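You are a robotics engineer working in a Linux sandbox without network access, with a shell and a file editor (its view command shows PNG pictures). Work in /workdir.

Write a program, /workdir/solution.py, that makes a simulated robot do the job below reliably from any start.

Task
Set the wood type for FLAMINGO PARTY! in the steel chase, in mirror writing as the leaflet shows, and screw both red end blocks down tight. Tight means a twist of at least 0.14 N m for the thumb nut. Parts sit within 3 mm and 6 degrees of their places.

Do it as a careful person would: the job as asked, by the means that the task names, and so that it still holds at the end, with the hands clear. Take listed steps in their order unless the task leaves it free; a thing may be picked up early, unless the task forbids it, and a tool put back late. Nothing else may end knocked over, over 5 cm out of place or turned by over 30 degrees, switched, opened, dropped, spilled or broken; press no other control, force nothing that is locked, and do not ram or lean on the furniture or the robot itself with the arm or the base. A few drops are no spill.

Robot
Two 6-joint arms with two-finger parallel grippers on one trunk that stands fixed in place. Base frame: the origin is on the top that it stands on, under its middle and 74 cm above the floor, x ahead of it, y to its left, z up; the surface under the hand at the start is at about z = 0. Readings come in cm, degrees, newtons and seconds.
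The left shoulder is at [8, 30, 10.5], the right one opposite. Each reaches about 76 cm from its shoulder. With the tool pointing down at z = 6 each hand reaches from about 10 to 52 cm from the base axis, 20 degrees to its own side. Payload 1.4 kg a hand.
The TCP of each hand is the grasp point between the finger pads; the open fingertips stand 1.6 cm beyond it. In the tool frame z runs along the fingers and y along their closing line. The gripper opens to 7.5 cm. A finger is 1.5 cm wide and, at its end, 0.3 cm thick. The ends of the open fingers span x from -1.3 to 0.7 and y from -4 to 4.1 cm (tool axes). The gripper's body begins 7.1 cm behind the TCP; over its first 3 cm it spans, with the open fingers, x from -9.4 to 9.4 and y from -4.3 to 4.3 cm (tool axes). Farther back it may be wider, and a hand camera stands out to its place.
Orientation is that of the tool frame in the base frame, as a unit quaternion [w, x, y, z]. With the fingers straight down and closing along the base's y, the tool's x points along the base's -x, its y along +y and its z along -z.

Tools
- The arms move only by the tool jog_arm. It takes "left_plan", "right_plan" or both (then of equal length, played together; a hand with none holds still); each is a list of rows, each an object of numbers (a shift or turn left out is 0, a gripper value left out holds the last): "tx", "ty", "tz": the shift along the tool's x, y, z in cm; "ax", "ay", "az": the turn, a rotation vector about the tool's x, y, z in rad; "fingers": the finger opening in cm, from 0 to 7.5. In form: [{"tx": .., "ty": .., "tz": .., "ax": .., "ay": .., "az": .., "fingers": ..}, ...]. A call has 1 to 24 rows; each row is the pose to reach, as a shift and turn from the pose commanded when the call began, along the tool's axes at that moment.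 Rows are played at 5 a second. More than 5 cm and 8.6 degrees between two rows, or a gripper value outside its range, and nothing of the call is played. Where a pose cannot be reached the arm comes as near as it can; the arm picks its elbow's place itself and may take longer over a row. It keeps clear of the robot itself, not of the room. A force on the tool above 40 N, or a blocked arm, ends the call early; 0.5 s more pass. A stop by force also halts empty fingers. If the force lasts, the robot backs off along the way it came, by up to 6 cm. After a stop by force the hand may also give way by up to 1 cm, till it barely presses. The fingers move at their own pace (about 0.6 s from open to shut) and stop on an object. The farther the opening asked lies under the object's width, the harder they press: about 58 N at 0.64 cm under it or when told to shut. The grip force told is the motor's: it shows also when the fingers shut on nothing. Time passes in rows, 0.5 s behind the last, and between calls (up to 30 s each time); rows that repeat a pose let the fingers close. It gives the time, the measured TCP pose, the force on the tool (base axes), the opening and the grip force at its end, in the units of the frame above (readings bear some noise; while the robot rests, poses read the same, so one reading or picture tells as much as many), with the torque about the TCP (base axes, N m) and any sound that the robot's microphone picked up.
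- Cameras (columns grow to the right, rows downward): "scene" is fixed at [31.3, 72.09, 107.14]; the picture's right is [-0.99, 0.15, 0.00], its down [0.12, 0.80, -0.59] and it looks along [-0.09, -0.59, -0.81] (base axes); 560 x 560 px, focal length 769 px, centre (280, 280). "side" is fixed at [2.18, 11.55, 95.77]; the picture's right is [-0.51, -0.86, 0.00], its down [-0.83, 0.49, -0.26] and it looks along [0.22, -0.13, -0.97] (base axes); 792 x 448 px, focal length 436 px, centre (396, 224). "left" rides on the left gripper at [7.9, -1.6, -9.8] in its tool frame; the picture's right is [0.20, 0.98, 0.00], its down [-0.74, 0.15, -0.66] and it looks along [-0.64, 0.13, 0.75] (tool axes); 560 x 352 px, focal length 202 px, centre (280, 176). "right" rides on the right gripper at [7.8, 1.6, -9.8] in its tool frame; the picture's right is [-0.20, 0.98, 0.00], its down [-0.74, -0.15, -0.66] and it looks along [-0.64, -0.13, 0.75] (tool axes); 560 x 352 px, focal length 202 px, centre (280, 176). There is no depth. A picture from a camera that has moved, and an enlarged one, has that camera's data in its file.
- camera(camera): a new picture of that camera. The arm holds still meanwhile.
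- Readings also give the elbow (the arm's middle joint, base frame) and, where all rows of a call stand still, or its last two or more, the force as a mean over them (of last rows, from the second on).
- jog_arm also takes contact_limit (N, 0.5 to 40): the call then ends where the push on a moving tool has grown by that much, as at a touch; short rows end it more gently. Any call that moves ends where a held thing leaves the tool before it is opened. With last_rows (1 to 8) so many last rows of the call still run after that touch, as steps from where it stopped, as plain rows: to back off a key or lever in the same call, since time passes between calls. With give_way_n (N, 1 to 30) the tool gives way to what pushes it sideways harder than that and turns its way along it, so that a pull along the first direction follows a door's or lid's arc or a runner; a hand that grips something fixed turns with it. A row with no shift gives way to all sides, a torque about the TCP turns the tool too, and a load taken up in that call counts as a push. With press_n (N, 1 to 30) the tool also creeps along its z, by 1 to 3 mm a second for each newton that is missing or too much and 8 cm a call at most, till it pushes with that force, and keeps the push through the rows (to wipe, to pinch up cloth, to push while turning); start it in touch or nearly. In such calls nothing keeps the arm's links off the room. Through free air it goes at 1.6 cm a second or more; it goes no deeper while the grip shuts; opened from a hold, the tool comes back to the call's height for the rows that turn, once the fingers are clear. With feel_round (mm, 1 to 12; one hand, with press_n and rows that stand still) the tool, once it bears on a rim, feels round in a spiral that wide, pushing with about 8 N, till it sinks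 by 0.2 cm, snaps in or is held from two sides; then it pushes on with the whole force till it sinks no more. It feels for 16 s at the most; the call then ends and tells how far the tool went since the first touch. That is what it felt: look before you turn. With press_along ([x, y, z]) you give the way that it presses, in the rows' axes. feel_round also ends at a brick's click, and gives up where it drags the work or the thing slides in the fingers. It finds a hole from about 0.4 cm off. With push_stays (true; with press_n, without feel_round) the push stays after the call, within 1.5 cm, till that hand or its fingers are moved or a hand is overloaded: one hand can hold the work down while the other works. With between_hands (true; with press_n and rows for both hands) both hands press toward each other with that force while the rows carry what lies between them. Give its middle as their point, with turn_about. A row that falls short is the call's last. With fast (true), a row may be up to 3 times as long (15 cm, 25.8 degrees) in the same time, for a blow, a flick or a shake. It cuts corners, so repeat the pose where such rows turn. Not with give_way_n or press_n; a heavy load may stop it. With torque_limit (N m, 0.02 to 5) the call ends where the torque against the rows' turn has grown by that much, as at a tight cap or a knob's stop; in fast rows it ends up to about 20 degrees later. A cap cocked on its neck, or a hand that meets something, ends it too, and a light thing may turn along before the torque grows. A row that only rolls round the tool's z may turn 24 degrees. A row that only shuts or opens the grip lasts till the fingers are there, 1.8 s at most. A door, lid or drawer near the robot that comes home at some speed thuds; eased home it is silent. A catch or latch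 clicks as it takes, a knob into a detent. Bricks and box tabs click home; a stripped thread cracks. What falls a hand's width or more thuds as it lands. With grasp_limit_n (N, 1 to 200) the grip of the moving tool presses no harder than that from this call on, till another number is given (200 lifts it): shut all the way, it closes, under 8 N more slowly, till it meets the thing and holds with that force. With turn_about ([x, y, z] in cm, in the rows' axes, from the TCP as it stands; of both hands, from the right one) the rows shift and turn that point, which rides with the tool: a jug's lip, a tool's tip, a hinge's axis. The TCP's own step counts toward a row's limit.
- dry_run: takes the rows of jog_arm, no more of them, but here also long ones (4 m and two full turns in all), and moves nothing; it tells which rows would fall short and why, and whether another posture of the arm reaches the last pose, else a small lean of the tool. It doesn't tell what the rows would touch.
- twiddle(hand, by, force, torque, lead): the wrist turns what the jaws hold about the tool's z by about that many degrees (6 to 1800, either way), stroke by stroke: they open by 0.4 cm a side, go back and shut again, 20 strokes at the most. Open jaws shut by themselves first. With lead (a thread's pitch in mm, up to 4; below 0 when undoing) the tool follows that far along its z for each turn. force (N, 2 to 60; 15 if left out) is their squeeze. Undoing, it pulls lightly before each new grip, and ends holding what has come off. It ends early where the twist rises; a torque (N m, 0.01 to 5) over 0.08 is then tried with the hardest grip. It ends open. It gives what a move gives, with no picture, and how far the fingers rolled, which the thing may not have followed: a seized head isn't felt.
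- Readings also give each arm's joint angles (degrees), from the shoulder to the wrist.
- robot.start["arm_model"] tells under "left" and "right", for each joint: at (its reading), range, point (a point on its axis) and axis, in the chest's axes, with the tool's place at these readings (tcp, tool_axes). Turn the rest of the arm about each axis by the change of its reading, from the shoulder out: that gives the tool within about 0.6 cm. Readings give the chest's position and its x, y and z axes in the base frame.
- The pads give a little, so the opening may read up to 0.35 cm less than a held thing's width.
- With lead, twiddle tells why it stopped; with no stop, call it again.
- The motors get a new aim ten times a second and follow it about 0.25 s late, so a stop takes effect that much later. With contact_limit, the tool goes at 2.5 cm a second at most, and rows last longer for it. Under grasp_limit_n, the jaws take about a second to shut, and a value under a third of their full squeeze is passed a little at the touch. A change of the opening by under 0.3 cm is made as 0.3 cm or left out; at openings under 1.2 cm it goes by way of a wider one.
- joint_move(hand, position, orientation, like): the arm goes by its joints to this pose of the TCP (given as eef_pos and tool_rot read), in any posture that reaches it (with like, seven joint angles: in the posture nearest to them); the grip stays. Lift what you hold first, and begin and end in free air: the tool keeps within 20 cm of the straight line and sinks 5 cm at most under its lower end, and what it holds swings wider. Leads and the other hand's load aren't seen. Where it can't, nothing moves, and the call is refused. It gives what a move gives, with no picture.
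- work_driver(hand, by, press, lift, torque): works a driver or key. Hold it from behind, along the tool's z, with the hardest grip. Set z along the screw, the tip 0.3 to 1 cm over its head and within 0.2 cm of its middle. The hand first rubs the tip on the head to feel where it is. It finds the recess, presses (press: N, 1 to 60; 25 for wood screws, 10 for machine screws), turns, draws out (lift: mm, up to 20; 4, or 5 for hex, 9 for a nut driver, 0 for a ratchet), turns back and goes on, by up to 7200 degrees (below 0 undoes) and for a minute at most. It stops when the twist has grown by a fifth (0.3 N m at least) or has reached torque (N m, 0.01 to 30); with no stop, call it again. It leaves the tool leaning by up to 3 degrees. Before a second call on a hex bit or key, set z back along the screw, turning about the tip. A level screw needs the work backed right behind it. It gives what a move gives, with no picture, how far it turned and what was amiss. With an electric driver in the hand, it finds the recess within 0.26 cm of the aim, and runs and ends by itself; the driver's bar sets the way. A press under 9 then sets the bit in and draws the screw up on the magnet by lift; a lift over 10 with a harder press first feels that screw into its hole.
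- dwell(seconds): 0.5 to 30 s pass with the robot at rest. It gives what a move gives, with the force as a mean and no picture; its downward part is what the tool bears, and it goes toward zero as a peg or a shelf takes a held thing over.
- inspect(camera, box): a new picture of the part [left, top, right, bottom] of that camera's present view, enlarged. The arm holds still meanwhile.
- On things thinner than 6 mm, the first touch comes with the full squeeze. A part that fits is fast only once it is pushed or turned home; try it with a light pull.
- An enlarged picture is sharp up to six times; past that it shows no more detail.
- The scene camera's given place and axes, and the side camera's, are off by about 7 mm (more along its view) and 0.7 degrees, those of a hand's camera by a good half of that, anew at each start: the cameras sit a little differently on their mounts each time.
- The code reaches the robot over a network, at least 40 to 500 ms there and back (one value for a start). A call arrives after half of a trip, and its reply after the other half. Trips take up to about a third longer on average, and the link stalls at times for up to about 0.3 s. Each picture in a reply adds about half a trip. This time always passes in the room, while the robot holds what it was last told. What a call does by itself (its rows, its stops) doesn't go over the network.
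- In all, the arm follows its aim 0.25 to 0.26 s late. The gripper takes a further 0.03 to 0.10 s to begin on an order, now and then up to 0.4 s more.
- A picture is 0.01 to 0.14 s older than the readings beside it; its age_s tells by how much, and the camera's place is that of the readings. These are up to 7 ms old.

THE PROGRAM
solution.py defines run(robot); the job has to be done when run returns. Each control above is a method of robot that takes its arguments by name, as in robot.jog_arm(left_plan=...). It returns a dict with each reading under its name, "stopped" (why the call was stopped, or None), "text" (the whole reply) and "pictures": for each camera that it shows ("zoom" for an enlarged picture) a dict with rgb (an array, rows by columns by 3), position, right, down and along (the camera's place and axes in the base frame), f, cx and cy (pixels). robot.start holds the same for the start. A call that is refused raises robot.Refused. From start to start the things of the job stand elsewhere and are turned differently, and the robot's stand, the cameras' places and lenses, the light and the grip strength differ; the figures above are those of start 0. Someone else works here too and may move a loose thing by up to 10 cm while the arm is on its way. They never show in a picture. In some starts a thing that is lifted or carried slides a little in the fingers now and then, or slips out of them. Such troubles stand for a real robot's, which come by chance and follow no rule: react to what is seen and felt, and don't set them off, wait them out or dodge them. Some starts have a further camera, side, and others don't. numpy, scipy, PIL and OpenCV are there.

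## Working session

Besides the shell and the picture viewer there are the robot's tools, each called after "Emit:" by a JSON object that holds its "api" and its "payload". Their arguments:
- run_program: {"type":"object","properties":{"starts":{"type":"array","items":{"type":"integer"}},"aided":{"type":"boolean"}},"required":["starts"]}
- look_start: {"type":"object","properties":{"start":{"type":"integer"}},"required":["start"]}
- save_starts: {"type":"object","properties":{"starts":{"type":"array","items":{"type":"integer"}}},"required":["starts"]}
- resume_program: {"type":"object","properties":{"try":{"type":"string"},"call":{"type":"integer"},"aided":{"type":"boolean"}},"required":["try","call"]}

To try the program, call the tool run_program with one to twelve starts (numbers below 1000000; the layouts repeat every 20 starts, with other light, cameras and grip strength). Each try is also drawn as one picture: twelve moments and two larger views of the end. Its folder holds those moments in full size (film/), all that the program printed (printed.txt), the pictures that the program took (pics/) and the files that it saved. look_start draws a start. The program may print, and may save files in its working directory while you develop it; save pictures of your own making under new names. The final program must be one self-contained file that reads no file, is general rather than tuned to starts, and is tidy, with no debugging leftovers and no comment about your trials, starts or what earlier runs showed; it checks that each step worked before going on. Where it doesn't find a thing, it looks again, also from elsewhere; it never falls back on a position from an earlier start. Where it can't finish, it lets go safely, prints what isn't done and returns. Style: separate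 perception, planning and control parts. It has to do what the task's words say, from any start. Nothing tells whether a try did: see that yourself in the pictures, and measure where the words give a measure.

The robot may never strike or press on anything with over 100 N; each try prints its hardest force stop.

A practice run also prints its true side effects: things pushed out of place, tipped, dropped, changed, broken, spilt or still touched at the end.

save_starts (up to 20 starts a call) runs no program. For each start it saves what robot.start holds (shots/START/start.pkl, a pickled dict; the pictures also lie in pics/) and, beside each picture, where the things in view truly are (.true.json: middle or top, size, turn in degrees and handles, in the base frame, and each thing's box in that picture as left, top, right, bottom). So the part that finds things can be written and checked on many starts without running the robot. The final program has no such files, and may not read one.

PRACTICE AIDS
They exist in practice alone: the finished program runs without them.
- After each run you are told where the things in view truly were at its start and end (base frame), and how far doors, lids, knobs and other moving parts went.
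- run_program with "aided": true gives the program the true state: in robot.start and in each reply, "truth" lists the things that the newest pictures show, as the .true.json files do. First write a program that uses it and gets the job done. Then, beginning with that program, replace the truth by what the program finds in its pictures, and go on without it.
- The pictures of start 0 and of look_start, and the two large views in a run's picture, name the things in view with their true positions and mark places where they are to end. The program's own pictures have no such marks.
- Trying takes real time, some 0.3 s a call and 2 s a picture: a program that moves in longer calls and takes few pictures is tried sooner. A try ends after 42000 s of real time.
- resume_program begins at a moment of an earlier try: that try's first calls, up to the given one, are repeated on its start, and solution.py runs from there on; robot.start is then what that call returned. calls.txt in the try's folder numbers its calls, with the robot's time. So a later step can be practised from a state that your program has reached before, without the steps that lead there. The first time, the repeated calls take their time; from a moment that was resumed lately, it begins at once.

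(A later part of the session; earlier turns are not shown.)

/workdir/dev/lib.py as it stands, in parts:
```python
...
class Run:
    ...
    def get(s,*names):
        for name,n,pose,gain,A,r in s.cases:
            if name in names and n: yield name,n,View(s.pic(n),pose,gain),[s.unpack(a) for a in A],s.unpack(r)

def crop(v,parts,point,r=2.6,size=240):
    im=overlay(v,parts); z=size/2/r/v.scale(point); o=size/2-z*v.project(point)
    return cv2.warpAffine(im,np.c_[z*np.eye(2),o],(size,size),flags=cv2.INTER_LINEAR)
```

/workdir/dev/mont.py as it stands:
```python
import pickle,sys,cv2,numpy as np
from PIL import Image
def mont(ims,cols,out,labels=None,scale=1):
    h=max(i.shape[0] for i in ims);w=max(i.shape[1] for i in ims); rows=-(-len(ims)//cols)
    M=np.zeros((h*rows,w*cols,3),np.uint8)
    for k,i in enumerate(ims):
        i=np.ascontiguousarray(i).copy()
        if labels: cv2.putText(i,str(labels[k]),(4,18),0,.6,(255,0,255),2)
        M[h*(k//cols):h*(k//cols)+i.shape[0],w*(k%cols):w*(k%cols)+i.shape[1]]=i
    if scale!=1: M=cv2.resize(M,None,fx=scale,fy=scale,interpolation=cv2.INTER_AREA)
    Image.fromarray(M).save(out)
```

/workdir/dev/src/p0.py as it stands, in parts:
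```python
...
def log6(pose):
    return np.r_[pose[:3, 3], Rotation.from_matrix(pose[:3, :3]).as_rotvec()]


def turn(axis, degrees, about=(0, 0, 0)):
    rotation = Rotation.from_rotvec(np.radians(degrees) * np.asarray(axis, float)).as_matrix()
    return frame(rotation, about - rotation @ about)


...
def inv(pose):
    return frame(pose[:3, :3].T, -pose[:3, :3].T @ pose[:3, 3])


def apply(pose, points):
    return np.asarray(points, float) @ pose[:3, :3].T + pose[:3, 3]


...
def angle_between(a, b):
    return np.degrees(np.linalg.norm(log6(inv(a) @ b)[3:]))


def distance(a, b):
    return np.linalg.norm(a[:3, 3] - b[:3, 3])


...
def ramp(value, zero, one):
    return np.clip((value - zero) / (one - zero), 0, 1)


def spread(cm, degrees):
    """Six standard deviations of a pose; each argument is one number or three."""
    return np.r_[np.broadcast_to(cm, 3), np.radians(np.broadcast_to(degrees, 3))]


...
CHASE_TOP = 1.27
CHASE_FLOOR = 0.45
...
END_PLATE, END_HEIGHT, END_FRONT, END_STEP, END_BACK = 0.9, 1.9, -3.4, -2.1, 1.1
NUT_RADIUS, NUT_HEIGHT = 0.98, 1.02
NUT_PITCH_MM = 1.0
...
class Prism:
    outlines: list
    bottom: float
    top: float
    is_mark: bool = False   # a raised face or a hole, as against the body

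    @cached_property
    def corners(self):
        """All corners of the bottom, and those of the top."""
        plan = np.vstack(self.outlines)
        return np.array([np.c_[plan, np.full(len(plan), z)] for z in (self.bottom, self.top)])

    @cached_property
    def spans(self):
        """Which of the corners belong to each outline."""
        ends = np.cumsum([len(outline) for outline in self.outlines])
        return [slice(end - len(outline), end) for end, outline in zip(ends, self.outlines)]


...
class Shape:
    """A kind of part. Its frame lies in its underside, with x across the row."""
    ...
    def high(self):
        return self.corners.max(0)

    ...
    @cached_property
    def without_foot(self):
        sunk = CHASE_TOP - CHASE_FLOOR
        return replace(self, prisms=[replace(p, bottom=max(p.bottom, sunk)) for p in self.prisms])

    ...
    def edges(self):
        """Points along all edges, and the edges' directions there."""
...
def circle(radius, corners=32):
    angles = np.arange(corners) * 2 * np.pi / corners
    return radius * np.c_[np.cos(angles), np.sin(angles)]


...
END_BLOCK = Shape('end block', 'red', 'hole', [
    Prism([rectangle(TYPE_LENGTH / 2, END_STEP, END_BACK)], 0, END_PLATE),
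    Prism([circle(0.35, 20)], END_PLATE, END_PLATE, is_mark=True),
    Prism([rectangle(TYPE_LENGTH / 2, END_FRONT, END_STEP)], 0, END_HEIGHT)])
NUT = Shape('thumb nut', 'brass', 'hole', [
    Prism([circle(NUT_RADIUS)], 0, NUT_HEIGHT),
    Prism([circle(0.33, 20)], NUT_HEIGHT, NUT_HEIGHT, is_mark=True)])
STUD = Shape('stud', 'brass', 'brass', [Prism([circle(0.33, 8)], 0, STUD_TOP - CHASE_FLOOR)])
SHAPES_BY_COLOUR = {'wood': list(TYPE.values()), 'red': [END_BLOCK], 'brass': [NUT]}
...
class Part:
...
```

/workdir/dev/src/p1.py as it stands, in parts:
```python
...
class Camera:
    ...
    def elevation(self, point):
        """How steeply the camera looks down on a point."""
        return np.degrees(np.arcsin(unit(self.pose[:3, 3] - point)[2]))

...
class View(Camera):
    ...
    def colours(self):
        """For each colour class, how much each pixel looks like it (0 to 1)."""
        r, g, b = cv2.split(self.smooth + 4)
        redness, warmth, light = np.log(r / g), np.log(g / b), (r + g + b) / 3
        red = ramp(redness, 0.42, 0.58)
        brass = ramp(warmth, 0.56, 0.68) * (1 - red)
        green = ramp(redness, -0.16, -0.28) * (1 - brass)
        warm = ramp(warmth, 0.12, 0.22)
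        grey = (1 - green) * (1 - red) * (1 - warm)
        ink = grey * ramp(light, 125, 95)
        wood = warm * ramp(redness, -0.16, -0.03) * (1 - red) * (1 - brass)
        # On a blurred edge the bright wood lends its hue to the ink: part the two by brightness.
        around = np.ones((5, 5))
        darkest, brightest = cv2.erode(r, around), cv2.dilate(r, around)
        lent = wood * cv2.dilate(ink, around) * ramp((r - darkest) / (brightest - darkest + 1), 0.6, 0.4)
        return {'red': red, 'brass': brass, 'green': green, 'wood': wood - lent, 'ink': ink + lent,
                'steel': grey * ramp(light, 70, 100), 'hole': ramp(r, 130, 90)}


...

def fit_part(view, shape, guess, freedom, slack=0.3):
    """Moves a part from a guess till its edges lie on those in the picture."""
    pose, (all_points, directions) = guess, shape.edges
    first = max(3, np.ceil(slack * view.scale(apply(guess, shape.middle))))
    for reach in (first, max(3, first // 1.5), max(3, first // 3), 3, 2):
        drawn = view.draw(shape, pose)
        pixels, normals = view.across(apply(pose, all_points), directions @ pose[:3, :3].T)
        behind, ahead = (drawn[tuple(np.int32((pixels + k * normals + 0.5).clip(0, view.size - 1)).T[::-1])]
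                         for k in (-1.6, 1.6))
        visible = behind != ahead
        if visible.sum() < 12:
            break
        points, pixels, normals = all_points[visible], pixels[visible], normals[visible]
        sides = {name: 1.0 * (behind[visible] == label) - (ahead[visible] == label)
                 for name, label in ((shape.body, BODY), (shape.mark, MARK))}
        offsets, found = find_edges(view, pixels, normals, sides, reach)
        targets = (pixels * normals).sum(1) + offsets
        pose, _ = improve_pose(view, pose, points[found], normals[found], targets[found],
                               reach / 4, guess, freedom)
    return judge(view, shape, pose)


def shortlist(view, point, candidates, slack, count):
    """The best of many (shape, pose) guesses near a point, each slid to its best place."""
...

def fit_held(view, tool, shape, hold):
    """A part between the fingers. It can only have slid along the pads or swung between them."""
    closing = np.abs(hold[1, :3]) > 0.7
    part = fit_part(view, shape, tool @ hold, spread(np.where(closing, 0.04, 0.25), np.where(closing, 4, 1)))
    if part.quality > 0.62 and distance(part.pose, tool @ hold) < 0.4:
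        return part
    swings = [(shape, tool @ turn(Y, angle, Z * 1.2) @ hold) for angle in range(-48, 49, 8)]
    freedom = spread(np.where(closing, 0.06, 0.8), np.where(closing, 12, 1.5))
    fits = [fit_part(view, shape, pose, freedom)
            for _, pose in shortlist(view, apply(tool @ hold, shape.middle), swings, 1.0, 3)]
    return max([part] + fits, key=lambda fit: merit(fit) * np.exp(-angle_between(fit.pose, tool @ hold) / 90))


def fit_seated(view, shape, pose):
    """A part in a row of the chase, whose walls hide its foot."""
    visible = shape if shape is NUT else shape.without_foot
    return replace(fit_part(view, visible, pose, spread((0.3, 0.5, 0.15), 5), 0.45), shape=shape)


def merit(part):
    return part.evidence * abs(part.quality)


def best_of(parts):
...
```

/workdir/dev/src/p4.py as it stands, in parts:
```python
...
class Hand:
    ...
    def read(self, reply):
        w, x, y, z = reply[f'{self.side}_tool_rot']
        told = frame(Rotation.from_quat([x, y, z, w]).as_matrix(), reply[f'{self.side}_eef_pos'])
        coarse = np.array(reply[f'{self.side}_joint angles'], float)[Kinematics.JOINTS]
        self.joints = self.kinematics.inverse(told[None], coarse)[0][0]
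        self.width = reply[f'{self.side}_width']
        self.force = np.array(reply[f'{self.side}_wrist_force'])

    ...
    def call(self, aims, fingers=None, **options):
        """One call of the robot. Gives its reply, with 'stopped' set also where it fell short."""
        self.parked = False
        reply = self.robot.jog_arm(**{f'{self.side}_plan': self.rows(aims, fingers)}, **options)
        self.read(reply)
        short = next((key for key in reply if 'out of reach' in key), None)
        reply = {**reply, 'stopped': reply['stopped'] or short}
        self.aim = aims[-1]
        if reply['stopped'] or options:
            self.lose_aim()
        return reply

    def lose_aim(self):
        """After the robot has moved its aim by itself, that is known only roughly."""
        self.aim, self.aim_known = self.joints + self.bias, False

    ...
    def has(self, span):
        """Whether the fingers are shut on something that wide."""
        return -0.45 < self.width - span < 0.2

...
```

```bash
cd /workdir/runs; awk '/CKPT/{p=1} p' 007_start2/trace.txt | grep -v "fit_chase\|glide" | cut -c1-420 | head -90
```

```text
#46 t60 CKPT fetch end block
#46 t60 find  end block None -> None
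#47 t60 choose_grasp  end block [2.70 8.31 0.45 y0.0 t0.0] -> (G(right c1.5 d1 o4.0 [6.04 0.21 2.65 y90.5 t10.3]) <end block q0.90 [6.02 2.94 -0.01 y0.5 t0.3]>)
#49 t66   look right V1 [6.23 0.14 6.34 y90.6 t10.6]
#50 t66 identify -> <end block q0.94 [5.99 2.98 0.01 y-0.2 t0.2]>
#53 t72    grip right 0 w 2.48 [6.02 0.22 2.67 y90.1 t9.7]
#54 t74 fetch  end block [2.70 8.31 0.45 y0.0 t0.0] -> None
#54 t74 CKPT bring_to_seat [2.70 8.31 0.45 y0.0 t0.0]
#57 t76   look right V1 [-2.36 5.67 5.63 y89.6 t9.4]
#58 t76 fit_held -> <end block q0.88 [-2.33 8.67 2.80 y0.4 t1.2]>
#58 t76 bring_to_seat  [2.70 8.31 0.45 y0.0 t0.0] -> False
#61 t80   look right V1 [3.78 2.22 6.47 y89.6 t8.9]
#62 t80 fit_held -> <end block q0.90 [3.88 5.24 3.58 y0.5 t0.2]>
#65 t86    grip right 4.00 w 3.99 [3.83 2.21 2.79 y89.2 t8.9]
#66 t88 put_aside  [2.70 8.31 0.45 y0.0 t0.0] -> None
#66 t88 CKPT fetch end block
#66 t88 find  end block [ 3.95  5.22 -0.1 ] -> None
#67 t88 choose_grasp  end block [2.70 8.31 0.45 y0.0 t0.0] -> (G(right c1.5 d1 o4.0 [4.00 2.44 2.68 y90.0 t10.0]) <end block q1.00 [4.00 5.15 0.00 y0.0 t0.0]>)
#70 t91   look right V1 [4.12 2.31 6.04 y89.8 t9.8]
#71 t91 identify -> <end block q0.95 [3.97 4.95 0.00 y-0.7 t0.4]>
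#75 t98    grip right 0 w 2.51 [3.97 2.19 2.63 y89.5 t9.7]
#76 t100 fetch  end block [2.70 8.31 0.45 y0.0 t0.0] -> None
#76 t100 CKPT bring_to_seat [2.70 8.31 0.45 y0.0 t0.0]
#79 t102   look right V1 [-2.14 5.53 5.69 y89.5 t9.3]
#80 t102 fit_held -> <end block q0.88 [-2.10 8.49 2.88 y0.6 t0.8]>
#86 t130   ! jog_arm None {"right joints allow a turn about the tool's z of": [150.0, -90.0], 'the right tool went since the first touch': [0.0, -0.1, 0.02]}
#86 t130 report  felt [-2.38 8.71 0.23 y0.2 t2.2] [-2.30 8.49 0.45 y-0.2 t0.0]  -> None
#86 t130 thread_on  [-2.30 8.49 0.45 y-0.2 t0.0] -> True
#88 t132    grip right 3.50 w 3.50 [-2.23 5.71 3.02 y89.1 t11.3]
#90 t134   look right V1 [-2.31 5.32 4.85 y88.9 t10.0]
#91 t134 fit_seated -> <end block q-0.40 [-2.22 8.59 0.40 y0.2 t3.4]>
#91 t134 report  seated end block [ 0.07  0.08 -0.05] [ 1.77 -2.94  0.41] -0.39975533 -> None
#91 t134 bring_to_seat  [2.70 8.31 0.45 y0.0 t0.0] -> True
#91 t134 install  end block [2.70 8.31 0.45 y0.0 t0.0] -> None
#91 t134 CKPT fetch end block
#91 t134 find  end block None -> None
#96 t144 choose_grasp  end block [-2.70 8.31 0.45 y0.0 t0.0] -> (G(left c1.6 d1 o4.0 [6.03 9.05 2.63 y-89.7 t19.8]) <end block q0.90 [6.02 10.96 -0.02 y0.3 t0.2]>)
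#98 t149   look left V1 [6.12 9.34 6.19 y-89.6 t19.9]
#99 t149 identify -> <end block q0.95 [5.99 10.97 0.01 y-0.1 t0.4]>
#102 t155    grip left 0 w 2.51 [5.94 9.13 2.64 y-90.0 t19.8]
#103 t157 fetch  end block [-2.70 8.31 0.45 y0.0 t0.0] -> None
#103 t157 CKPT bring_to_seat [-2.70 8.31 0.45 y0.0 t0.0]
#106 t159   look left V1 [-7.69 6.71 6.01 y-90.2 t19.7]
#107 t159 fit_held -> <end block q0.88 [-7.64 8.47 3.28 y-0.3 t0.3]>
#109 t181   ! jog_arm None {"left joints allow a turn about the tool's z of": [80.0, -160.0], 'the left tool went since the first touch': [0.0, -0.11, -0.01]}
#109 t181 report  felt [-7.75 8.28 0.34 y1.0 t0.5] [-7.69 8.52 0.45 y0.0 t0.0]  -> None
#109 t181 thread_on  [-7.69 8.52 0.45 y0.0 t0.0] -> True
#111 t184    grip left 3.50 w 3.50 [-7.50 6.43 3.11 y-88.8 t20.8]
#113 t185   look left V1 [-7.31 6.24 5.49 y-89.0 t20.6]
#114 t185 fit_seated -> <end block q-0.39 [-7.71 8.97 0.83 y-0.1 t1.6]>
#114 t185 report  seated end block [-0.03  0.47  0.38] [ 1.61  0.25 -0.08] -0.3935595 -> None
#114 t185 bring_to_seat  [-2.70 8.31 0.45 y0.0 t0.0] -> True
#114 t185 install  end block [-2.70 8.31 0.45 y0.0 t0.0] -> None
#114 t185 CKPT fetch thumb nut
#114 t185 find  thumb nut None -> None
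#115 t185 choose_grasp  thumb nut [2.70 8.31 1.35 y0.0 t0.0] -> (G(left c1.1 d1 o3.4 [10.19 3.49 1.95 y-43.6 t0.0]) <thumb nut? q0.72 [10.19 3.49 -0.00 y-3.6 t0.0]>)
#119 t193   look left V1 [9.90 3.25 5.56 y-43.7 t0.3]
#120 t193 recognise -> <thumb nut q0.79 [10.18 3.48 -0.00 y1.6 t0.0]>
#120 t193 identify -> <thumb nut q0.79 [10.18 3.48 -0.00 y-5.5 t0.0]>
#128 t206    grip left 0 w 1.82 [10.14 3.60 2.13 y-45.1 t0.0]
#129 t208 fetch  thumb nut [2.70 8.31 1.35 y0.0 t0.0] -> None
#129 t208 CKPT bring_to_seat [2.70 8.31 1.35 y0.0 t0.0]
#132 t211   look left V1 [-2.36 8.48 5.42 y-39.9 t0.4]
#133 t211 fit_held -> <thumb nut q-0.21 [-1.95 8.22 2.83 y-40.1 t0.6]>
#135 t232   ! jog_arm None {"left joints allow a turn about the tool's z of": [130.0, -120.0], 'the left tool went since the first touch': [-0.04, 0.0, -0.15]}
#135 t232 report  felt [-2.30 8.57 1.59 y-40.4 t2.6] [-2.28 8.49 1.35 y-40.0 t0.0]  -> None
#136 t292   ! twiddle None {'fingers rolled': 470.0, 'strokes': 4}
#136 t292 report  screwed [-2.47 8.34 1.98 y-146.4 t0.8] 7.49 -> None
#137 t359   ! twiddle None {'fingers rolled': 900.0, 'strokes': 6}
#137 t359 report  screwed [-2.24 8.73 1.94 y-144.0 t0.7] 2.94 -> None
#138 t410   ! twiddle the grip shut on nothing {'fingers rolled': 362.0, 'strokes': 4}
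#138 t410 report  screwed [-2.17 8.73 1.98 y17.4 t0.6] 0.00 -> None
#138 t410 screw_down  [-2.28 8.49 1.35 y-40.0 t0.0] -> True
#140 t412    grip left 2.86 w 2.90 [-2.25 8.70 4.10 y17.4 t0.5]
#142 t414   look left V1 [-2.19 8.68 6.32 y17.4 t0.7]
#143 t414 fit_seated -> <thumb nut q-0.44 [-2.20 8.53 1.22 y-39.2 t1.1]>
#143 t414 report  seated thumb nut [ 0.08  0.01 -0.13] [-0.79 -0.76  0.81] -0.43720695 -> None
#143 t414 bring_to_seat  [2.70 8.31 1.35 y0.0 t0.0] -> True
#143 t414 install  thumb nut [2.70 8.31 1.35 y0.0 t0.0] -> None
#143 t414 CKPT fetch thumb nut
#146 t419   look scene V1
#147 t419 recognise -> <R q0.91 [-2.66 13.40 0.00 y0.9 t0.1]>
#148 t419 recognise -> <!? q-0.56 [4.25 15.33 0.00 y-88.4 t0.0]>
#149 t419   look side V1
#150 t419 recognise -> <I? q-0.92 [5.10 16.25 -0.00 y54.2 t0.0]>
#150 t419 recognise -> <thumb nut? q0.66 [4.27 15.67 -0.00 y-2.6 t0.0]>
#153 t429   look left V1 [4.15 15.80 11.67 y-25.4 t0.6]
#154 t429 recognise -> <thumb nut? q0.70 [4.30 15.69 -0.00 y-8.0 t0.0]>
#154 t429 look_at  [ 4.27 15.67  0.51] -> True
#157 t433   look left V0 [-6.01 0.04 11.59 y-58.1 t0.3]
```

View /workdir/runs/007_start2/film.png

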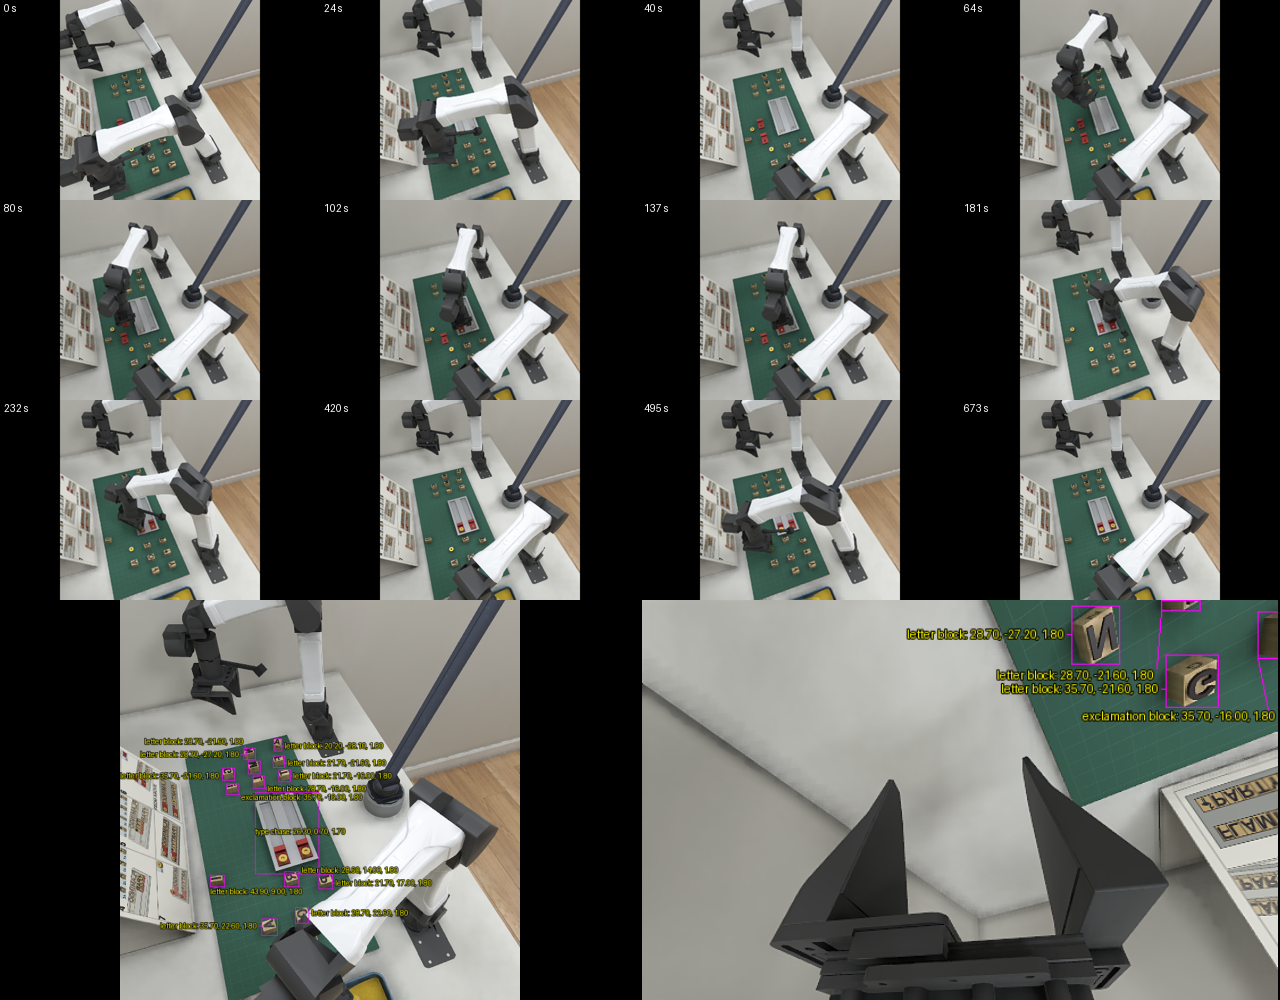

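```bash
cd /workdir/dev; cat > txt.py <<'E'
from lib import *
R=Run(sys.argv[1])
import re
for n,c in enumerate(R.calls):
    if c and (str(n) in sys.argv[2:] or (len(sys.argv)==2 and (c[0]=='twiddle' or 'feel_round' in c[1]))):
        t=c[2]['text']; side='left' if 'left_plan' in c[1] or c[1].get('hand')=='left' else 'right'
        L=[l for l in t.split('\n') if not re.match(r'(left|right)_|chest|t:',l) or re.match(side+'_(wrist_force|torque|width|finger)',l)]
        print(n,c[0],' | '.join(L)[:700])
E
python txt.py 007_start2; python txt.py 007_start5;  grep "report\|RAISED\|REFUSED" ../runs/007_start2/trace.txt | tail -8| cut -c1-200; echo; grep "report\|RAISED\|REFUSED\|bring_to" ../runs/007_start5/trace.txt | cut -c1-200
cat > t21.py <<'E'
from lib import *
ims=[];lab=[]
for rn in sys.argv[1:]:
  R=Run(rn)
  for name,n,v,A,r in R.get('fit_held','fit_seated','identify'):
    if r.shape.body=='wood': continue
    if r.shape is END_BLOCK and name!='fit_seated': continue
    ims.append(crop(v,[r],r.centre,r.shape.radius*1.15,300)); lab.append(f'{n} {name[-4:]} {r.quality:.2f}')
mont(ims[:15],5,'/tmp/m.png',lab)
E
python t21.py 007_start2 007_start5
```

```text
86 jog_arm right_wrist_force: [0.7, -1.3, 8.9] | right_torque: [-0.02, 0.11, 0.15] | right_width: 2.48 | right_finger_force: 57.3 | right joints allow a turn about the tool's z of: [150.0, -90.0] | the right tool went since the first touch: [0.0, -0.1, 0.02]
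109 jog_arm left_wrist_force: [-0.2, 3.3, 11.6] | left_torque: [0.08, 0.2, -0.08] | left_width: 2.51 | left_finger_force: 56.4 | left joints allow a turn about the tool's z of: [80.0, -160.0] | the left tool went since the first touch: [0.0, -0.11, -0.01]
135 jog_arm left_wrist_force: [0.7, -1.6, 9.3] | left_torque: [0.09, 0.06, -0.02] | left_width: 1.82 | left_finger_force: 56.8 | left joints allow a turn about the tool's z of: [130.0, -120.0] | the left tool went since the first touch: [-0.04, 0.0, -0.15]
136 twiddle left_wrist_force: [-0.4, -0.6, -0.2] | left_torque: [-0.02, 0.01, -0.02] | left_width: 7.49 | left_finger_force: 0.0 | fingers rolled: 470.0 | strokes: 4
137 twiddle left_wrist_force: [0.2, -0.6, -0.2] | left_torque: [0.01, -0.02, 0.01] | left_width: 2.94 | left_finger_force: 0.0 | fingers rolled: 900.0 | strokes: 6
138 twiddle left_wrist_force: [0.2, 0.8, 0.0] | left_torque: [0.01, -0.01, 0.02] | left_width: 0.0 | left_finger_force: 21.8 | fingers rolled: 362.0 | strokes: 4 | stopped: the grip shut on nothing
205 jog_arm left_wrist_force: [3.0, 0.9, 10.8] | left_torque: [-0.08, 0.36, -0.04] | left_width: 1.82 | left_finger_force: 57.0 | left joints allow a turn about the tool's z of: [120.0, -130.0] | the left tool went since the first touch: [0.01, -0.05, -0.2]
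206 twiddle left_wrist_force: [-0.6, -0.9, 0.5] | left_torque: [0.0, 0.0, 0.03] | left_width: 2.94 | left_finger_force: 0.0 | fingers rolled: 1000.0 | strokes: 7
207 twiddle left_wrist_force: [0.8, 1.0, 0.3] | left_torque: [0.03, 0.02, -0.03] | left_width: 0.0 | left_finger_force: 30.8 | fingers rolled: 531.0 | strokes: 6 | stopped: the grip shut on nothing
59 jog_arm right_wrist_force: [-0.4, 0.2, 8.9] | right_torque: [-0.01, 0.14, -0.01] | right_width: 2.5 | right_finger_force: 55.0 | right joints allow a turn about the tool's z of: [160.0, -80.0] | the right tool went since the first touch: [-0.02, -0.07, 0.03]
110 jog_arm left_wrist_force: [-0.7, -0.5, -0.1] | left_torque: [-0.02, -0.05, -0.02] | left_width: 2.5 | left_finger_force: 55.3 | left joints allow a turn about the tool's z of: [70.0, -170.0] | the left tool went since the first touch: [0.09, -0.15, -0.94] | stopped in row 2 (left hand): it sank and bears again, or is held from two sides; the commanded pose is now the measured one
123 jog_arm left_wrist_force: [0.9, 0.9, 8.2] | left_torque: [0.21, 0.0, 0.01] | left_width: 2.5 | left_finger_force: 55.0 | left joints allow a turn about the tool's z of: [70.0, -170.0] | the left tool went since the first touch: [0.05, -0.1, 0.0]
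131 jog_arm left_wrist_force: [-1.1, 0.1, 0.3] | left_torque: [0.01, 0.02, -0.01] | left_width: 2.5 | left_finger_force: 55.4 | left joints allow a turn about the tool's z of: [70.0, -170.0] | the left tool went since the first touch: [0.15, -0.12, -0.94] | stopped in row 2 (left hand): it sank and bears again, or is held from two sides; the commanded pose is now the measured one
205 jog_arm left_wrist_force: [0.5, 0.2, 9.7] | left_torque: [0.06, 0.03, -0.03] | left_width: 1.87 | left_finger_force: 55.1 | left joints allow a turn about the tool's z of: [120.0, -120.0] | the left tool went since the first touch: [-0.01, -0.05, 0.0]
206 twiddle left_wrist_force: [0.6, 0.5, 0.0] | left_torque: [0.09, 0.07, 0.02] | left_width: 0.55 | left_finger_force: 17.4 | fingers rolled: 100.0 | strokes: 2 | stopped: the grip shut on nothing
#136 t292 report  screwed [-2.47 8.34 1.98 y-146.4 t0.8] 7.49 -> None
#137 t359 report  screwed [-2.24 8.73 1.94 y-144.0 t0.7] 2.94 -> None
#138 t410 report  screwed [-2.17 8.73 1.98 y17.4 t0.6] 0.00 -> None
#143 t414 report  seated thumb nut [ 0.08  0.01 -0.13] [-0.79 -0.76  0.81] -0.43720695 -> None
#205 t529 report  felt [-7.78 8.36 1.55 y-60.2 t1.2] [-7.67 8.51 1.35 y-60.1 t0.0]  -> None
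#206 t594 report  screwed [-7.41 8.75 1.72 y-157.7 t0.4] 2.94 -> None
#207 t664 report  screwed [-7.73 8.69 2.15 y9.9 t0.3] 0.00 -> None
#212 t668 report  seated thumb nut [ 0.19  0.04 -0.21] [-0.98 -1.48  1.21] -0.115528315 -> None

#53 t65 CKPT bring_to_seat [2.70 8.31 0.45 y0.0 t0.0]
#59 t89 report  felt [-2.34 8.70 0.53 y-0.3 t2.5] [-2.29 8.48 0.45 y-0.3 t0.0]  -> None
#64 t93 report  seated end block [-0.01 -0.1   0.19] [ 2.71 -4.38  1.33] -0.38143405 -> None
#64 t93 bring_to_seat  [2.70 8.31 0.45 y0.0 t0.0] -> True
#80 t119 CKPT bring_to_seat [-2.70 8.31 0.45 y0.0 t0.0]
#80 t119 bring_to_seat  [-2.70 8.31 0.45 y0.0 t0.0] -> False
#100 t141 CKPT bring_to_seat [-2.70 8.31 0.45 y0.0 t0.0]
#110 t162 report  felt [-7.63 8.45 1.16 y0.7 t1.1] [-7.69 8.51 0.45 y-0.0 t0.0]  -> None
#123 t193 report  felt [-7.95 8.66 2.02 y-0.0 t0.9] [-7.68 8.50 0.45 y-0.1 t0.0]  -> None
#131 t209 report  felt [-7.68 8.40 1.19 y0.3 t1.2] [-7.64 8.49 0.45 y0.0 t0.0]  -> None
#137 t215 report  seated end block [-0.02  0.42  0.28] [ 1.56 -0.59  0.47] -0.35801992 -> None
#137 t215 bring_to_seat  [-2.70 8.31 0.45 y0.0 t0.0] -> True
#148 t230 CKPT bring_to_seat [2.70 8.31 1.35 y0.0 t0.0]
#148 t230 bring_to_seat  [2.70 8.31 1.35 y0.0 t0.0] -> False
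#167 t256 CKPT bring_to_seat [2.70 8.31 1.35 y0.0 t0.0]
#171 t258 bring_to_seat  [2.70 8.31 1.35 y0.0 t0.0] -> False
#184 t279 fetch RAISED Interrupted('the thumb nut needs another grasp')
#184 t279 report  interrupted the thumb nut needs another grasp -> None
#198 t298 CKPT bring_to_seat [2.70 8.31 1.35 y0.0 t0.0]
#205 t322 report  felt [-2.08 8.18 2.15 y-40.9 t1.7] [-2.25 8.46 1.35 y-40.1 t0.0]  -> None
#206 t368 report  screwed [-1.99 8.75 1.11 y41.7 t1.3] 0.55 -> None
#211 t372 report  seated thumb nut [0.11 0.4  0.02] [-1.89  0.17 -0.16] -0.40530032 -> None
#211 t372 bring_to_seat  [2.70 8.31 1.35 y0.0 t0.0] -> True
#284 t467 find RAISED GiveUp("the thumb nut can't be found")
```

View /tmp/m.png

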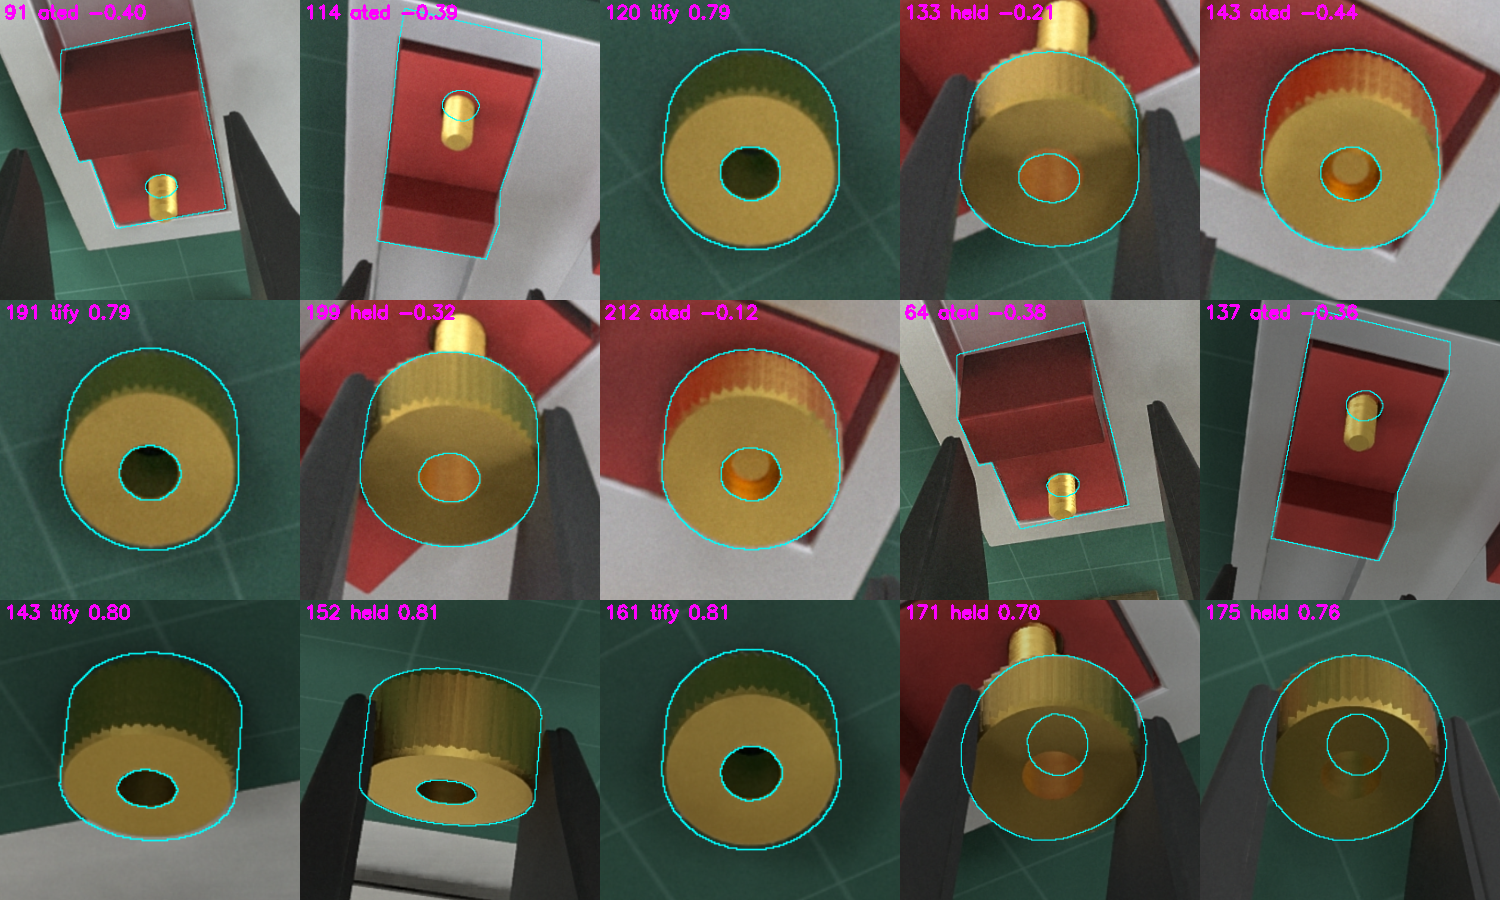

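```bash
cd /workdir/dev; awk '/^#100 /,/^#137 /' ../runs/007_start5/trace.txt | grep "glide\|held\|felt" | cut -c1-200; python - <<'E'
from lib import *
R=Run('007_start2')
print(R.calls[136][2]['text'])
for n in range(128,141):
    c=R.calls[n]
    if 'left_eef_pos' in c[2]: print(n,c[0],c[2]['left_eef_pos'],c[2]['left_joint angles'])
E
```

```text
#100 t141    glide left [5.91 9.19 6.16 y-89.8 t19.7] err [-0.11  0.03 -0.33] [ 0.4  0.5 -0.2] F [-0.5  0.9 -0.5] w 2.50
#102 t143    glide left [-7.69 6.64 6.25 y-90.0 t19.9] err [ 0.04 -0.02 -0.09] [ 0.5  0.2 -0.2] F [ 1.8 -0.4 -0.2] w 2.50
#104 t143 fit_held -> <end block q0.94 [-7.62 8.51 3.31 y1.1 t0.4]>
#105 t146    glide left [-7.71 6.82 5.44 y-91.0 t19.4] err [ 0.1  -0.02  0.05] [0.2 0.  0.2] F [ 0.3 -0.5  0.8] w 2.50
#106 t147    glide left [-7.71 6.82 5.44 y-91.0 t19.4] err [ 0.    0.04 -0.25] [ 0.   0.2 -0. ] F [-0.2 -1.1  0.9] w 2.50
#107 t148    glide left [-7.71 6.82 5.44 y-91.0 t19.4] err [-0.16  0.12 -0.22] [ 0.5  0.5 -0.1] F [ 0.1 -0.8 -0.2] w 2.50
#108 t149    glide left [-7.71 6.82 5.44 y-91.0 t19.4] err [-0.05 -0.12  0.06] [-0.1 -0.  -0.2] F [ 0.7 -0.5  0.3] w 2.50
#109 t150    glide left [-7.71 6.82 5.44 y-91.0 t19.4] err [0.05 0.02 0.12] [ 0.  -0.3  0.1] F [ 0.2 -0.5  0.8] w 2.50
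#110 t162   ! jog_arm stopped in row 2 (left hand): it sank and bears again, or is held from two sides; the commanded pose is now the measured one {"left joints allow a turn about the tool's z of": [7
#110 t162 report  felt [-7.63 8.45 1.16 y0.7 t1.1] [-7.69 8.51 0.45 y-0.0 t0.0]  -> None
#111 t164    glide left [-7.58 6.68 3.28 y-90.2 t20.1] err [-0.01 -0.04  0.41] [-0.3 -0.4 -0.2] F [ 0.7 -0.7  1.3] w 2.50
#112 t166    glide left [-7.59 6.64 6.19 y-90.4 t20.5] err [ 0.13  0.06 -0.24] [ 0.4 -0.   0.2] F [-0.9  0.3 -1.1] w 2.50
#115 t168    glide left [-7.71 6.70 6.31 y-91.0 t19.4] err [-0.01  0.08 -0.2 ] [ 0.4  0.3 -0. ] F [ 0.2 -0.4 -0.7] w 2.50
#117 t168 fit_held -> <end block q0.93 [-7.78 8.69 3.37 y0.2 t1.4]>
#118 t170    glide left [-7.67 6.81 5.40 y-91.2 t20.6] err [-0.01  0.1  -0.15] [ 0.1  0.  -0. ] F [-0.5  0.4  0.1] w 2.50
#119 t172    glide left [-7.67 6.81 5.40 y-91.2 t20.6] err [-0.12  0.04 -0.08] [ 0.1  0.2 -0.2] F [-0.1 -0.7 -0.2] w 2.50
#120 t173    glide left [-7.67 6.81 5.40 y-91.2 t20.6] err [ 0.1  -0.15  0.12] [-0.3 -0.3  0.2] F [ 0.6 -0.3  0. ] w 2.50
#121 t174    glide left [-7.67 6.81 5.40 y-91.2 t20.6] err [0.08 0.02 0.05] [-0.1 -0.1  0.3] F [1.1 0.3 0.7] w 2.50
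#122 t175    glide left [-7.67 6.81 5.40 y-91.2 t20.6] err [-0.15  0.02 -0.08] [ 0.1  0.1 -0.2] F [-0.2  0.1  0.8] w 2.50
#123 t193 report  felt [-7.95 8.66 2.02 y-0.0 t0.9] [-7.68 8.50 0.45 y-0.1 t0.0]  -> None
#124 t194    glide left [-7.98 6.87 6.30 y-91.3 t20.9] err [-0.53  0.26 -1.16] [ 1.3  0.9 -0.5] F [-0.2  0.9  0.5] w 2.50
#127 t197    glide left [-7.67 6.69 6.27 y-91.2 t20.6] err [-0.07  0.04 -0.07] [ 0.2 -0.1 -0.2] F [ 0.  -0.1  0.2] w 2.50
#129 t197 fit_held -> <end block q0.93 [-7.88 8.45 3.48 y-0.6 t0.4]>
#130 t199    glide left [-7.64 6.82 5.40 y-91.0 t20.7] err [-0.07 -0.04  0.01] [ 0.1 -0.  -0.2] F [ 0.2 -1.   0.9] w 2.50
#131 t209   ! jog_arm stopped in row 2 (left hand): it sank and bears again, or is held from two sides; the commanded pose is now the measured one {"left joints allow a turn about the tool's z of": [7
#131 t209 report  felt [-7.68 8.40 1.19 y0.3 t1.2] [-7.64 8.49 0.45 y0.0 t0.0]  -> None
#132 t212    glide left [-7.61 6.62 3.23 y-90.6 t21.2] err [ 0.1  -0.    0.01] [-0.2 -0.1  0.2] F [ 0.5 -1.5  1.1] w 2.52
#135 t215    glide left [-7.67 6.61 6.23 y-90.4 t21.6] err [-0.04 -0.01 -0.25] [ 0.   0.  -0.1] F [ 1.  -0.6  0.2] w 3.51
t: 292.5
left_eef_pos: [28.73, 7.83, 5.12]
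left_tool_rot: [0.014, 0.956, 0.293, 0.013]
left_wrist_force: [-0.4, -0.6, -0.2]
left_mean force: [0.05, -0.5, 0.51]
left_torque: [-0.02, 0.01, -0.02]
left_width: 7.49
left_finger_force: 0.0
left_joint angles: [52.7, 9.1, 0.0, 111.9, 56.8, 90.9, -93.2]
left_elbow: [9.7, 25.09, 36.58]
right_eef_pos: [28.67, -38.36, 11.72]
right_tool_rot: [-0.002, 0.216, 0.976, 0.004]
right_wrist_force: [0.2, -0.4, 0.1]
right_mean force: [0.64, -0.24, 0.36]
right_torque: [0.02, -0.01, 0.01]
right_width: 3.5
right_finger_force: 0.1
right_joint angles: [-21.2, 3.2, 0.0, 103.2, 74.0, 89.6, 3.8]
right_elbow: [9.21, -31.28, 36.88]
chest position: [0.03, -0.0, 10.5]
chest axes: [[1.0, 0.0, 0.0], [0.0, 1.0, 0.0], [0.0, 0.0, 1.0]]
fingers rolled: 470.0
strokes: 4
128 jog_arm [41.49, 3.48, 2.95] [37.5, 50.4, 0.0, 53.8, 73.2, 90.3, -6.9]
129 jog_arm [41.28, 3.44, 6.6] [37.7, 50.3, 0.0, 45.7, 81.2, 90.2, -7.1]
131 jog_arm [28.8, 8.15, 6.16] [43.3, 18.5, 0.0, 97.1, 62.2, 90.0, 3.8]
134 jog_arm [28.83, 8.18, 5.45] [43.3, 18.6, 0.0, 98.6, 60.3, 90.1, 3.6]
135 jog_arm [28.78, 8.24, 4.49] [43.8, 16.9, 0.0, 102.8, 55.6, 91.2, 3.9]
136 twiddle [28.73, 7.83, 5.12] [52.7, 9.1, 0.0, 111.9, 56.8, 90.9, -93.2]
137 twiddle [28.99, 8.24, 5.07] [51.6, 9.4, 0.0, 111.7, 57.0, 90.4, -91.9]
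138 twiddle [29.1, 8.39, 4.9] [36.9, 14.8, 0.0, 105.0, 57.8, 90.6, 54.7]
139 jog_arm [29.1, 8.39, 4.9] [36.9, 14.8, 0.0, 105.0, 57.8, 90.6, 54.7]
140 jog_arm [29.1, 8.4, 4.9] [36.9, 14.8, 0.0, 105.0, 57.8, 90.6, 54.7]
```

```bash
cd /workdir/dev; cat > ed.py <<'E'
def sub(f,a,b):
    f='/workdir/dev/src/'+f+'.py'; s=open(f).read(); assert s.count(a)==1,(f,s.count(a),a); open(f,'w').write(s.replace(a,b))
def between(f,a,b,new):
    f='/workdir/dev/src/'+f+'.py'; s=open(f).read(); assert s.count(a)==1,(f,s.count(a),a); i=s.index(a); j=s.index(b,i+1) if b else len(s); open(f,'w').write(s[:i]+new+s[j:])
E
python - <<'E'
from ed import *
sub('p0',"NUT_RADIUS, NUT_HEIGHT = 0.98, 1.02","NUT_RADIUS, NUT_HEIGHT = 0.96, 1.02")
between('p0',"NUT = Shape(","STUD = Shape","NUT = Shape('thumb nut', 'brass', 'hole', [Prism([circle(NUT_RADIUS)], 0, NUT_HEIGHT)])\n")
between('p0',"    def without_foot(self):","    @cached_property",'''    def when_seated(self):
        """What shows of it in a row: the walls hide its foot, and a stud fills its hole."""
        sunk = 0 if self is NUT else CHASE_TOP - CHASE_FLOOR
        return replace(self, prisms=[replace(prism, bottom=max(prism.bottom, sunk))
                                     for prism in self.prisms if prism.top > prism.bottom])

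''')
sub('p1',"        return {'red': red, 'brass': brass,","        # Brass mirrors the mat, but keeps much more yellow than that has.\n        brass = np.maximum(brass, ramp(warmth, 0.3, 0.42) * ramp(redness, -0.08, -0.16))\n        return {'red': red, 'brass': brass,")
sub('p1','''def fit_part(view, shape, guess, freedom, slack=0.3):
    """Moves a part from a guess till its edges lie on those in the picture."""
    pose, (all_points, directions) = guess, shape.edges
''','''def fit_part(view, shape, guess, freedom, slack=0.3, usable=slice(None)):
    """Moves a part from a guess till its edges, or the usable ones, lie on those in the picture."""
    pose, (all_points, directions) = guess, (column[usable] for column in shape.edges)
''')
between('p1',"def fit_held(","def merit(",'''def fit_held(view, tool, shape, hold):
    """A part between the fingers. It can only have slid along the pads or swung between them."""
    closing = np.abs(hold[1, :3]) > 0.7 if shape is not NUT else np.zeros(3, bool)
    sideways = np.abs(apply(hold, shape.edges[0])[:, 1])
    off_pads = sideways < sideways.max() - 0.15
    freedom = spread(np.where(closing, 0.05, 0.2), np.where(closing, 4, 1))
    part = fit_part(view, shape, tool @ hold, freedom, usable=off_pads)
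    if part.quality > 0.62 and distance(part.pose, tool @ hold) < 0.4:
        return part
    swings = [(shape, tool @ turn(Y, angle, Z * 1.2) @ hold) for angle in range(-48, 49, 8)]
    freedom = spread(np.where(closing, 0.06, 0.6), np.where(closing, 12, 1.5))
    fits = [fit_part(view, shape, pose, freedom)
            for _, pose in shortlist(view, apply(tool @ hold, shape.middle), swings, 1.0, 3)]
    return max([part] + fits, key=lambda fit: merit(fit) * np.exp(-angle_between(fit.pose, tool @ hold) / 90))


def fit_seated(view, shape, pose):
    """A part in the chase: type may stand off along its row, a part on a stud may stand high."""
    play = (0.15, 0.5, 0.1) if shape.body == 'wood' else (0.07, 0.07, 0.6)
    return replace(fit_part(view, shape.when_seated, pose, spread(play, 3), 0.5), shape=shape)


''')
sub('p4',"""        if reply['stopped'] or options:
            self.lose_aim()""","""        if 'is now the measured one' in (reply['stopped'] or ''):
            self.aim, self.aim_known = self.joints, True
        elif reply['stopped'] or options:
            self.lose_aim()""")
E
cat > t21.py <<'E'
import lib
from lib import *
ims=[];lab=[]
for rn in sys.argv[1:]:
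  R=Run(rn)
  for name,n,v,A,r in R.get('fit_held','fit_seated','identify','recognise'):
    if r.shape.body=='wood' and name in('identify','recognise'): continue
    p=getattr(lib,name)(v,*A)
    if name=='fit_held': d=(inv(A[0])@p.pose)[:3,3]-A[2][:3,3]; a=np.degrees(log6(inv(A[0])@p.pose@inv(A[2]))[3:])
    elif name=='fit_seated': d=p.pose[:3,3]-A[1][:3,3]; a=np.degrees(log6(inv(A[1])@p.pose)[3:])
    else: print(n,name[:3],p.shape.name[:5],f'{p.quality:.2f} el{v.elevation(p.centre):.0f}',end=' | '); continue
    print('\n',n,name,p.shape.name,f'{p.quality:.2f}',d,a.round(1),end=' | ')
    if p.shape.body!='wood': ims.append(crop(v,[Part(p.shape.when_seated if name=='fit_seated' else p.shape,p.pose)],p.centre,p.shape.radius*1.15,250)); lab.append(f'{n} {name[-4:]} {p.quality:.2f}')
mont(ims[:18],6,'/tmp/m.png',lab)
E
python t21.py 007_start2 007_start5 006_start5 006_start0
```

```text
6 rec thumb 0.83 el43 | 16 rec end b 0.90 el49 | 17 rec end b 0.90 el40 | 16 rec thumb 0.82 el40 | 16 rec thumb 0.50 el60 | 26 rec thumb 0.87 el52 | 27 rec thumb 0.47 el64 | 50 ide end b 0.94 el50 | 
 58 fit_held end block 0.86 [-0.12 -0.01  0.04] [-0.1  0.1 -0.1] | 
 62 fit_held end block 0.89 [-0.02 -0.01  0.04] [-0.   0.  -0.2] | 71 ide end b 0.95 el50 | 
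 80 fit_held end block 0.85 [-0.03  0.    0.03] [ 0.1  0.4 -0.4] | 
 91 fit_seated end block 0.81 [ 0.04  0.08 -0.01] [ 1.7 -0.9 -0.1] | 99 ide end b 0.95 el49 | 
 107 fit_held end block 0.88 [-0.1   0.03  0.17] [ 0.2 -0.8 -0.1] | 
 114 fit_seated end block 0.79 [-0.04  0.18  0.06] [-0.9  0.2 -0. ] | 120 rec thumb 0.91 el61 | 120 ide thumb 0.91 el61 | 
 133 fit_held thumb nut 0.71 [-0.17  0.05  0.13] [0.  0.  0.1] | 
 143 fit_seated thumb nut 0.52 [ 0.05  0.01 -0.06] [-1.1 -1.   0.3] | 150 rec thumb 0.81 el46 | 154 rec thumb 0.86 el69 | 187 rec thumb 0.87 el36 | 191 rec thumb 0.92 el62 | 191 ide thumb 0.92 el62 | 
 199 fit_held thumb nut 0.81 [-0.12  0.04  0.08] [0.  0.2 0. ] | 
 212 fit_seated thumb nut 0.57 [ 0.08  0.01 -0.04] [-1.4 -1.3 -0.3] | 15 rec end b 0.91 el49 | 17 rec end b 0.92 el40 | 22 rec thumb 0.85 el36 | 38 rec thumb 0.79 el42 | 49 ide end b 0.95 el48 | 
 57 fit_held end block 0.80 [-0.09  0.   -0.03] [-0.  -0.8 -0. ] | 
 64 fit_seated end block 0.76 [-0.02 -0.08  0.19] [ 2.7 -3.6  1.1] | 72 ide end b 0.94 el49 | 
 84 fit_held end block 0.92 [0.03 0.03 0.07] [ 0.3 -1.2 -0.5] | 93 ide end b 0.95 el50 | 
 104 fit_held end block 0.93 [-0.09  0.    0.12] [ 0.  -0.7 -0.5] | 
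 117 fit_held end block 0.94 [-0.04  0.01  0.04] [ 0.1 -0.  -0. ] | 
 129 fit_held end block 0.94 [-0.05  0.01  0.09] [ 0.4 -0.5 -0.1] | 
 137 fit_seated end block 0.83 [-0.    0.   -0.17] [-2.2 -0.9  1.3] | 143 rec thumb 0.90 el38 | 143 ide thumb 0.90 el38 | 
 152 fit_held thumb nut 0.85 [-0.15  0.06  0.15] [-0.1  0.4  0. ] | 161 rec thumb 0.92 el62 | 161 ide thumb 0.92 el62 | 
 171 fit_held thumb nut 0.81 [-0.08  0.06  0.14] [-0.1  0.2  0. ] | 
 175 fit_held thumb nut 0.77 [ 0.15 -0.02 -0.22] [-0.1 -0.3 -0. ] | 184 ide thumb 0.93 el60 | 189 rec thumb 0.92 el61 | 189 ide thumb 0.92 el61 | 
 202 fit_held thumb nut 0.72 [-0.18  0.04  0.17] [-0.   0.2  0. ] | 
 211 fit_seated thumb nut -0.36 [ 0.04 -0.01  0.45] [-0.3  0.4  0. ] | 217 rec thumb 0.84 el52 | 239 rec thumb 0.29 el53 | 261 rec thumb 0.80 el40 | 18 rec end b 0.92 el49 | 19 rec end b 0.92 el40 | 17 rec thumb 0.81 el29 | 28 rec thumb 0.84 el36 | 
 84 fit_held F 0.79 [ 0.05 -0.08 -0.08] [-0.2  0.4 -0.2] | 
 92 fit_seated F 0.85 [-0.07 -0.04 -0.05] [-1.7  1.   0.4] | 
 106 fit_held L 0.81 [-0.08 -0.08  0.06] [-0.6 -0.1 -0.5] | 
 115 fit_seated L 0.70 [-0.   -0.04 -0.09] [-2.2  0.3 -0. ] | 
 130 fit_held A 0.80 [-0.01  0.03 -0.19] [-0.  -0.5  0. ] | 
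 140 fit_seated A 0.80 [-0.08  0.01 -0.04] [-0.9  0.5 -0.5] | 
 158 fit_held M 0.68 [ 0.1  -0.06 -0.12] [-0.2 -0.4 -0.4] | 
 170 fit_seated M 0.63 [-0.1   0.18 -0.06] [-2.2  2.2 -0.6] | 11 rec end b 0.66 el32 | 10 rec thumb 0.74 el24 | 17 rec end b 0.90 el50 | 18 rec end b 0.90 el41 | 16 rec thumb 0.28 el46 | 28 rec thumb 0.85 el54 | 
 90 fit_held F 0.85 [-0.    0.06 -0.17] [ 0.9 -3.8 -0.2] | 
```

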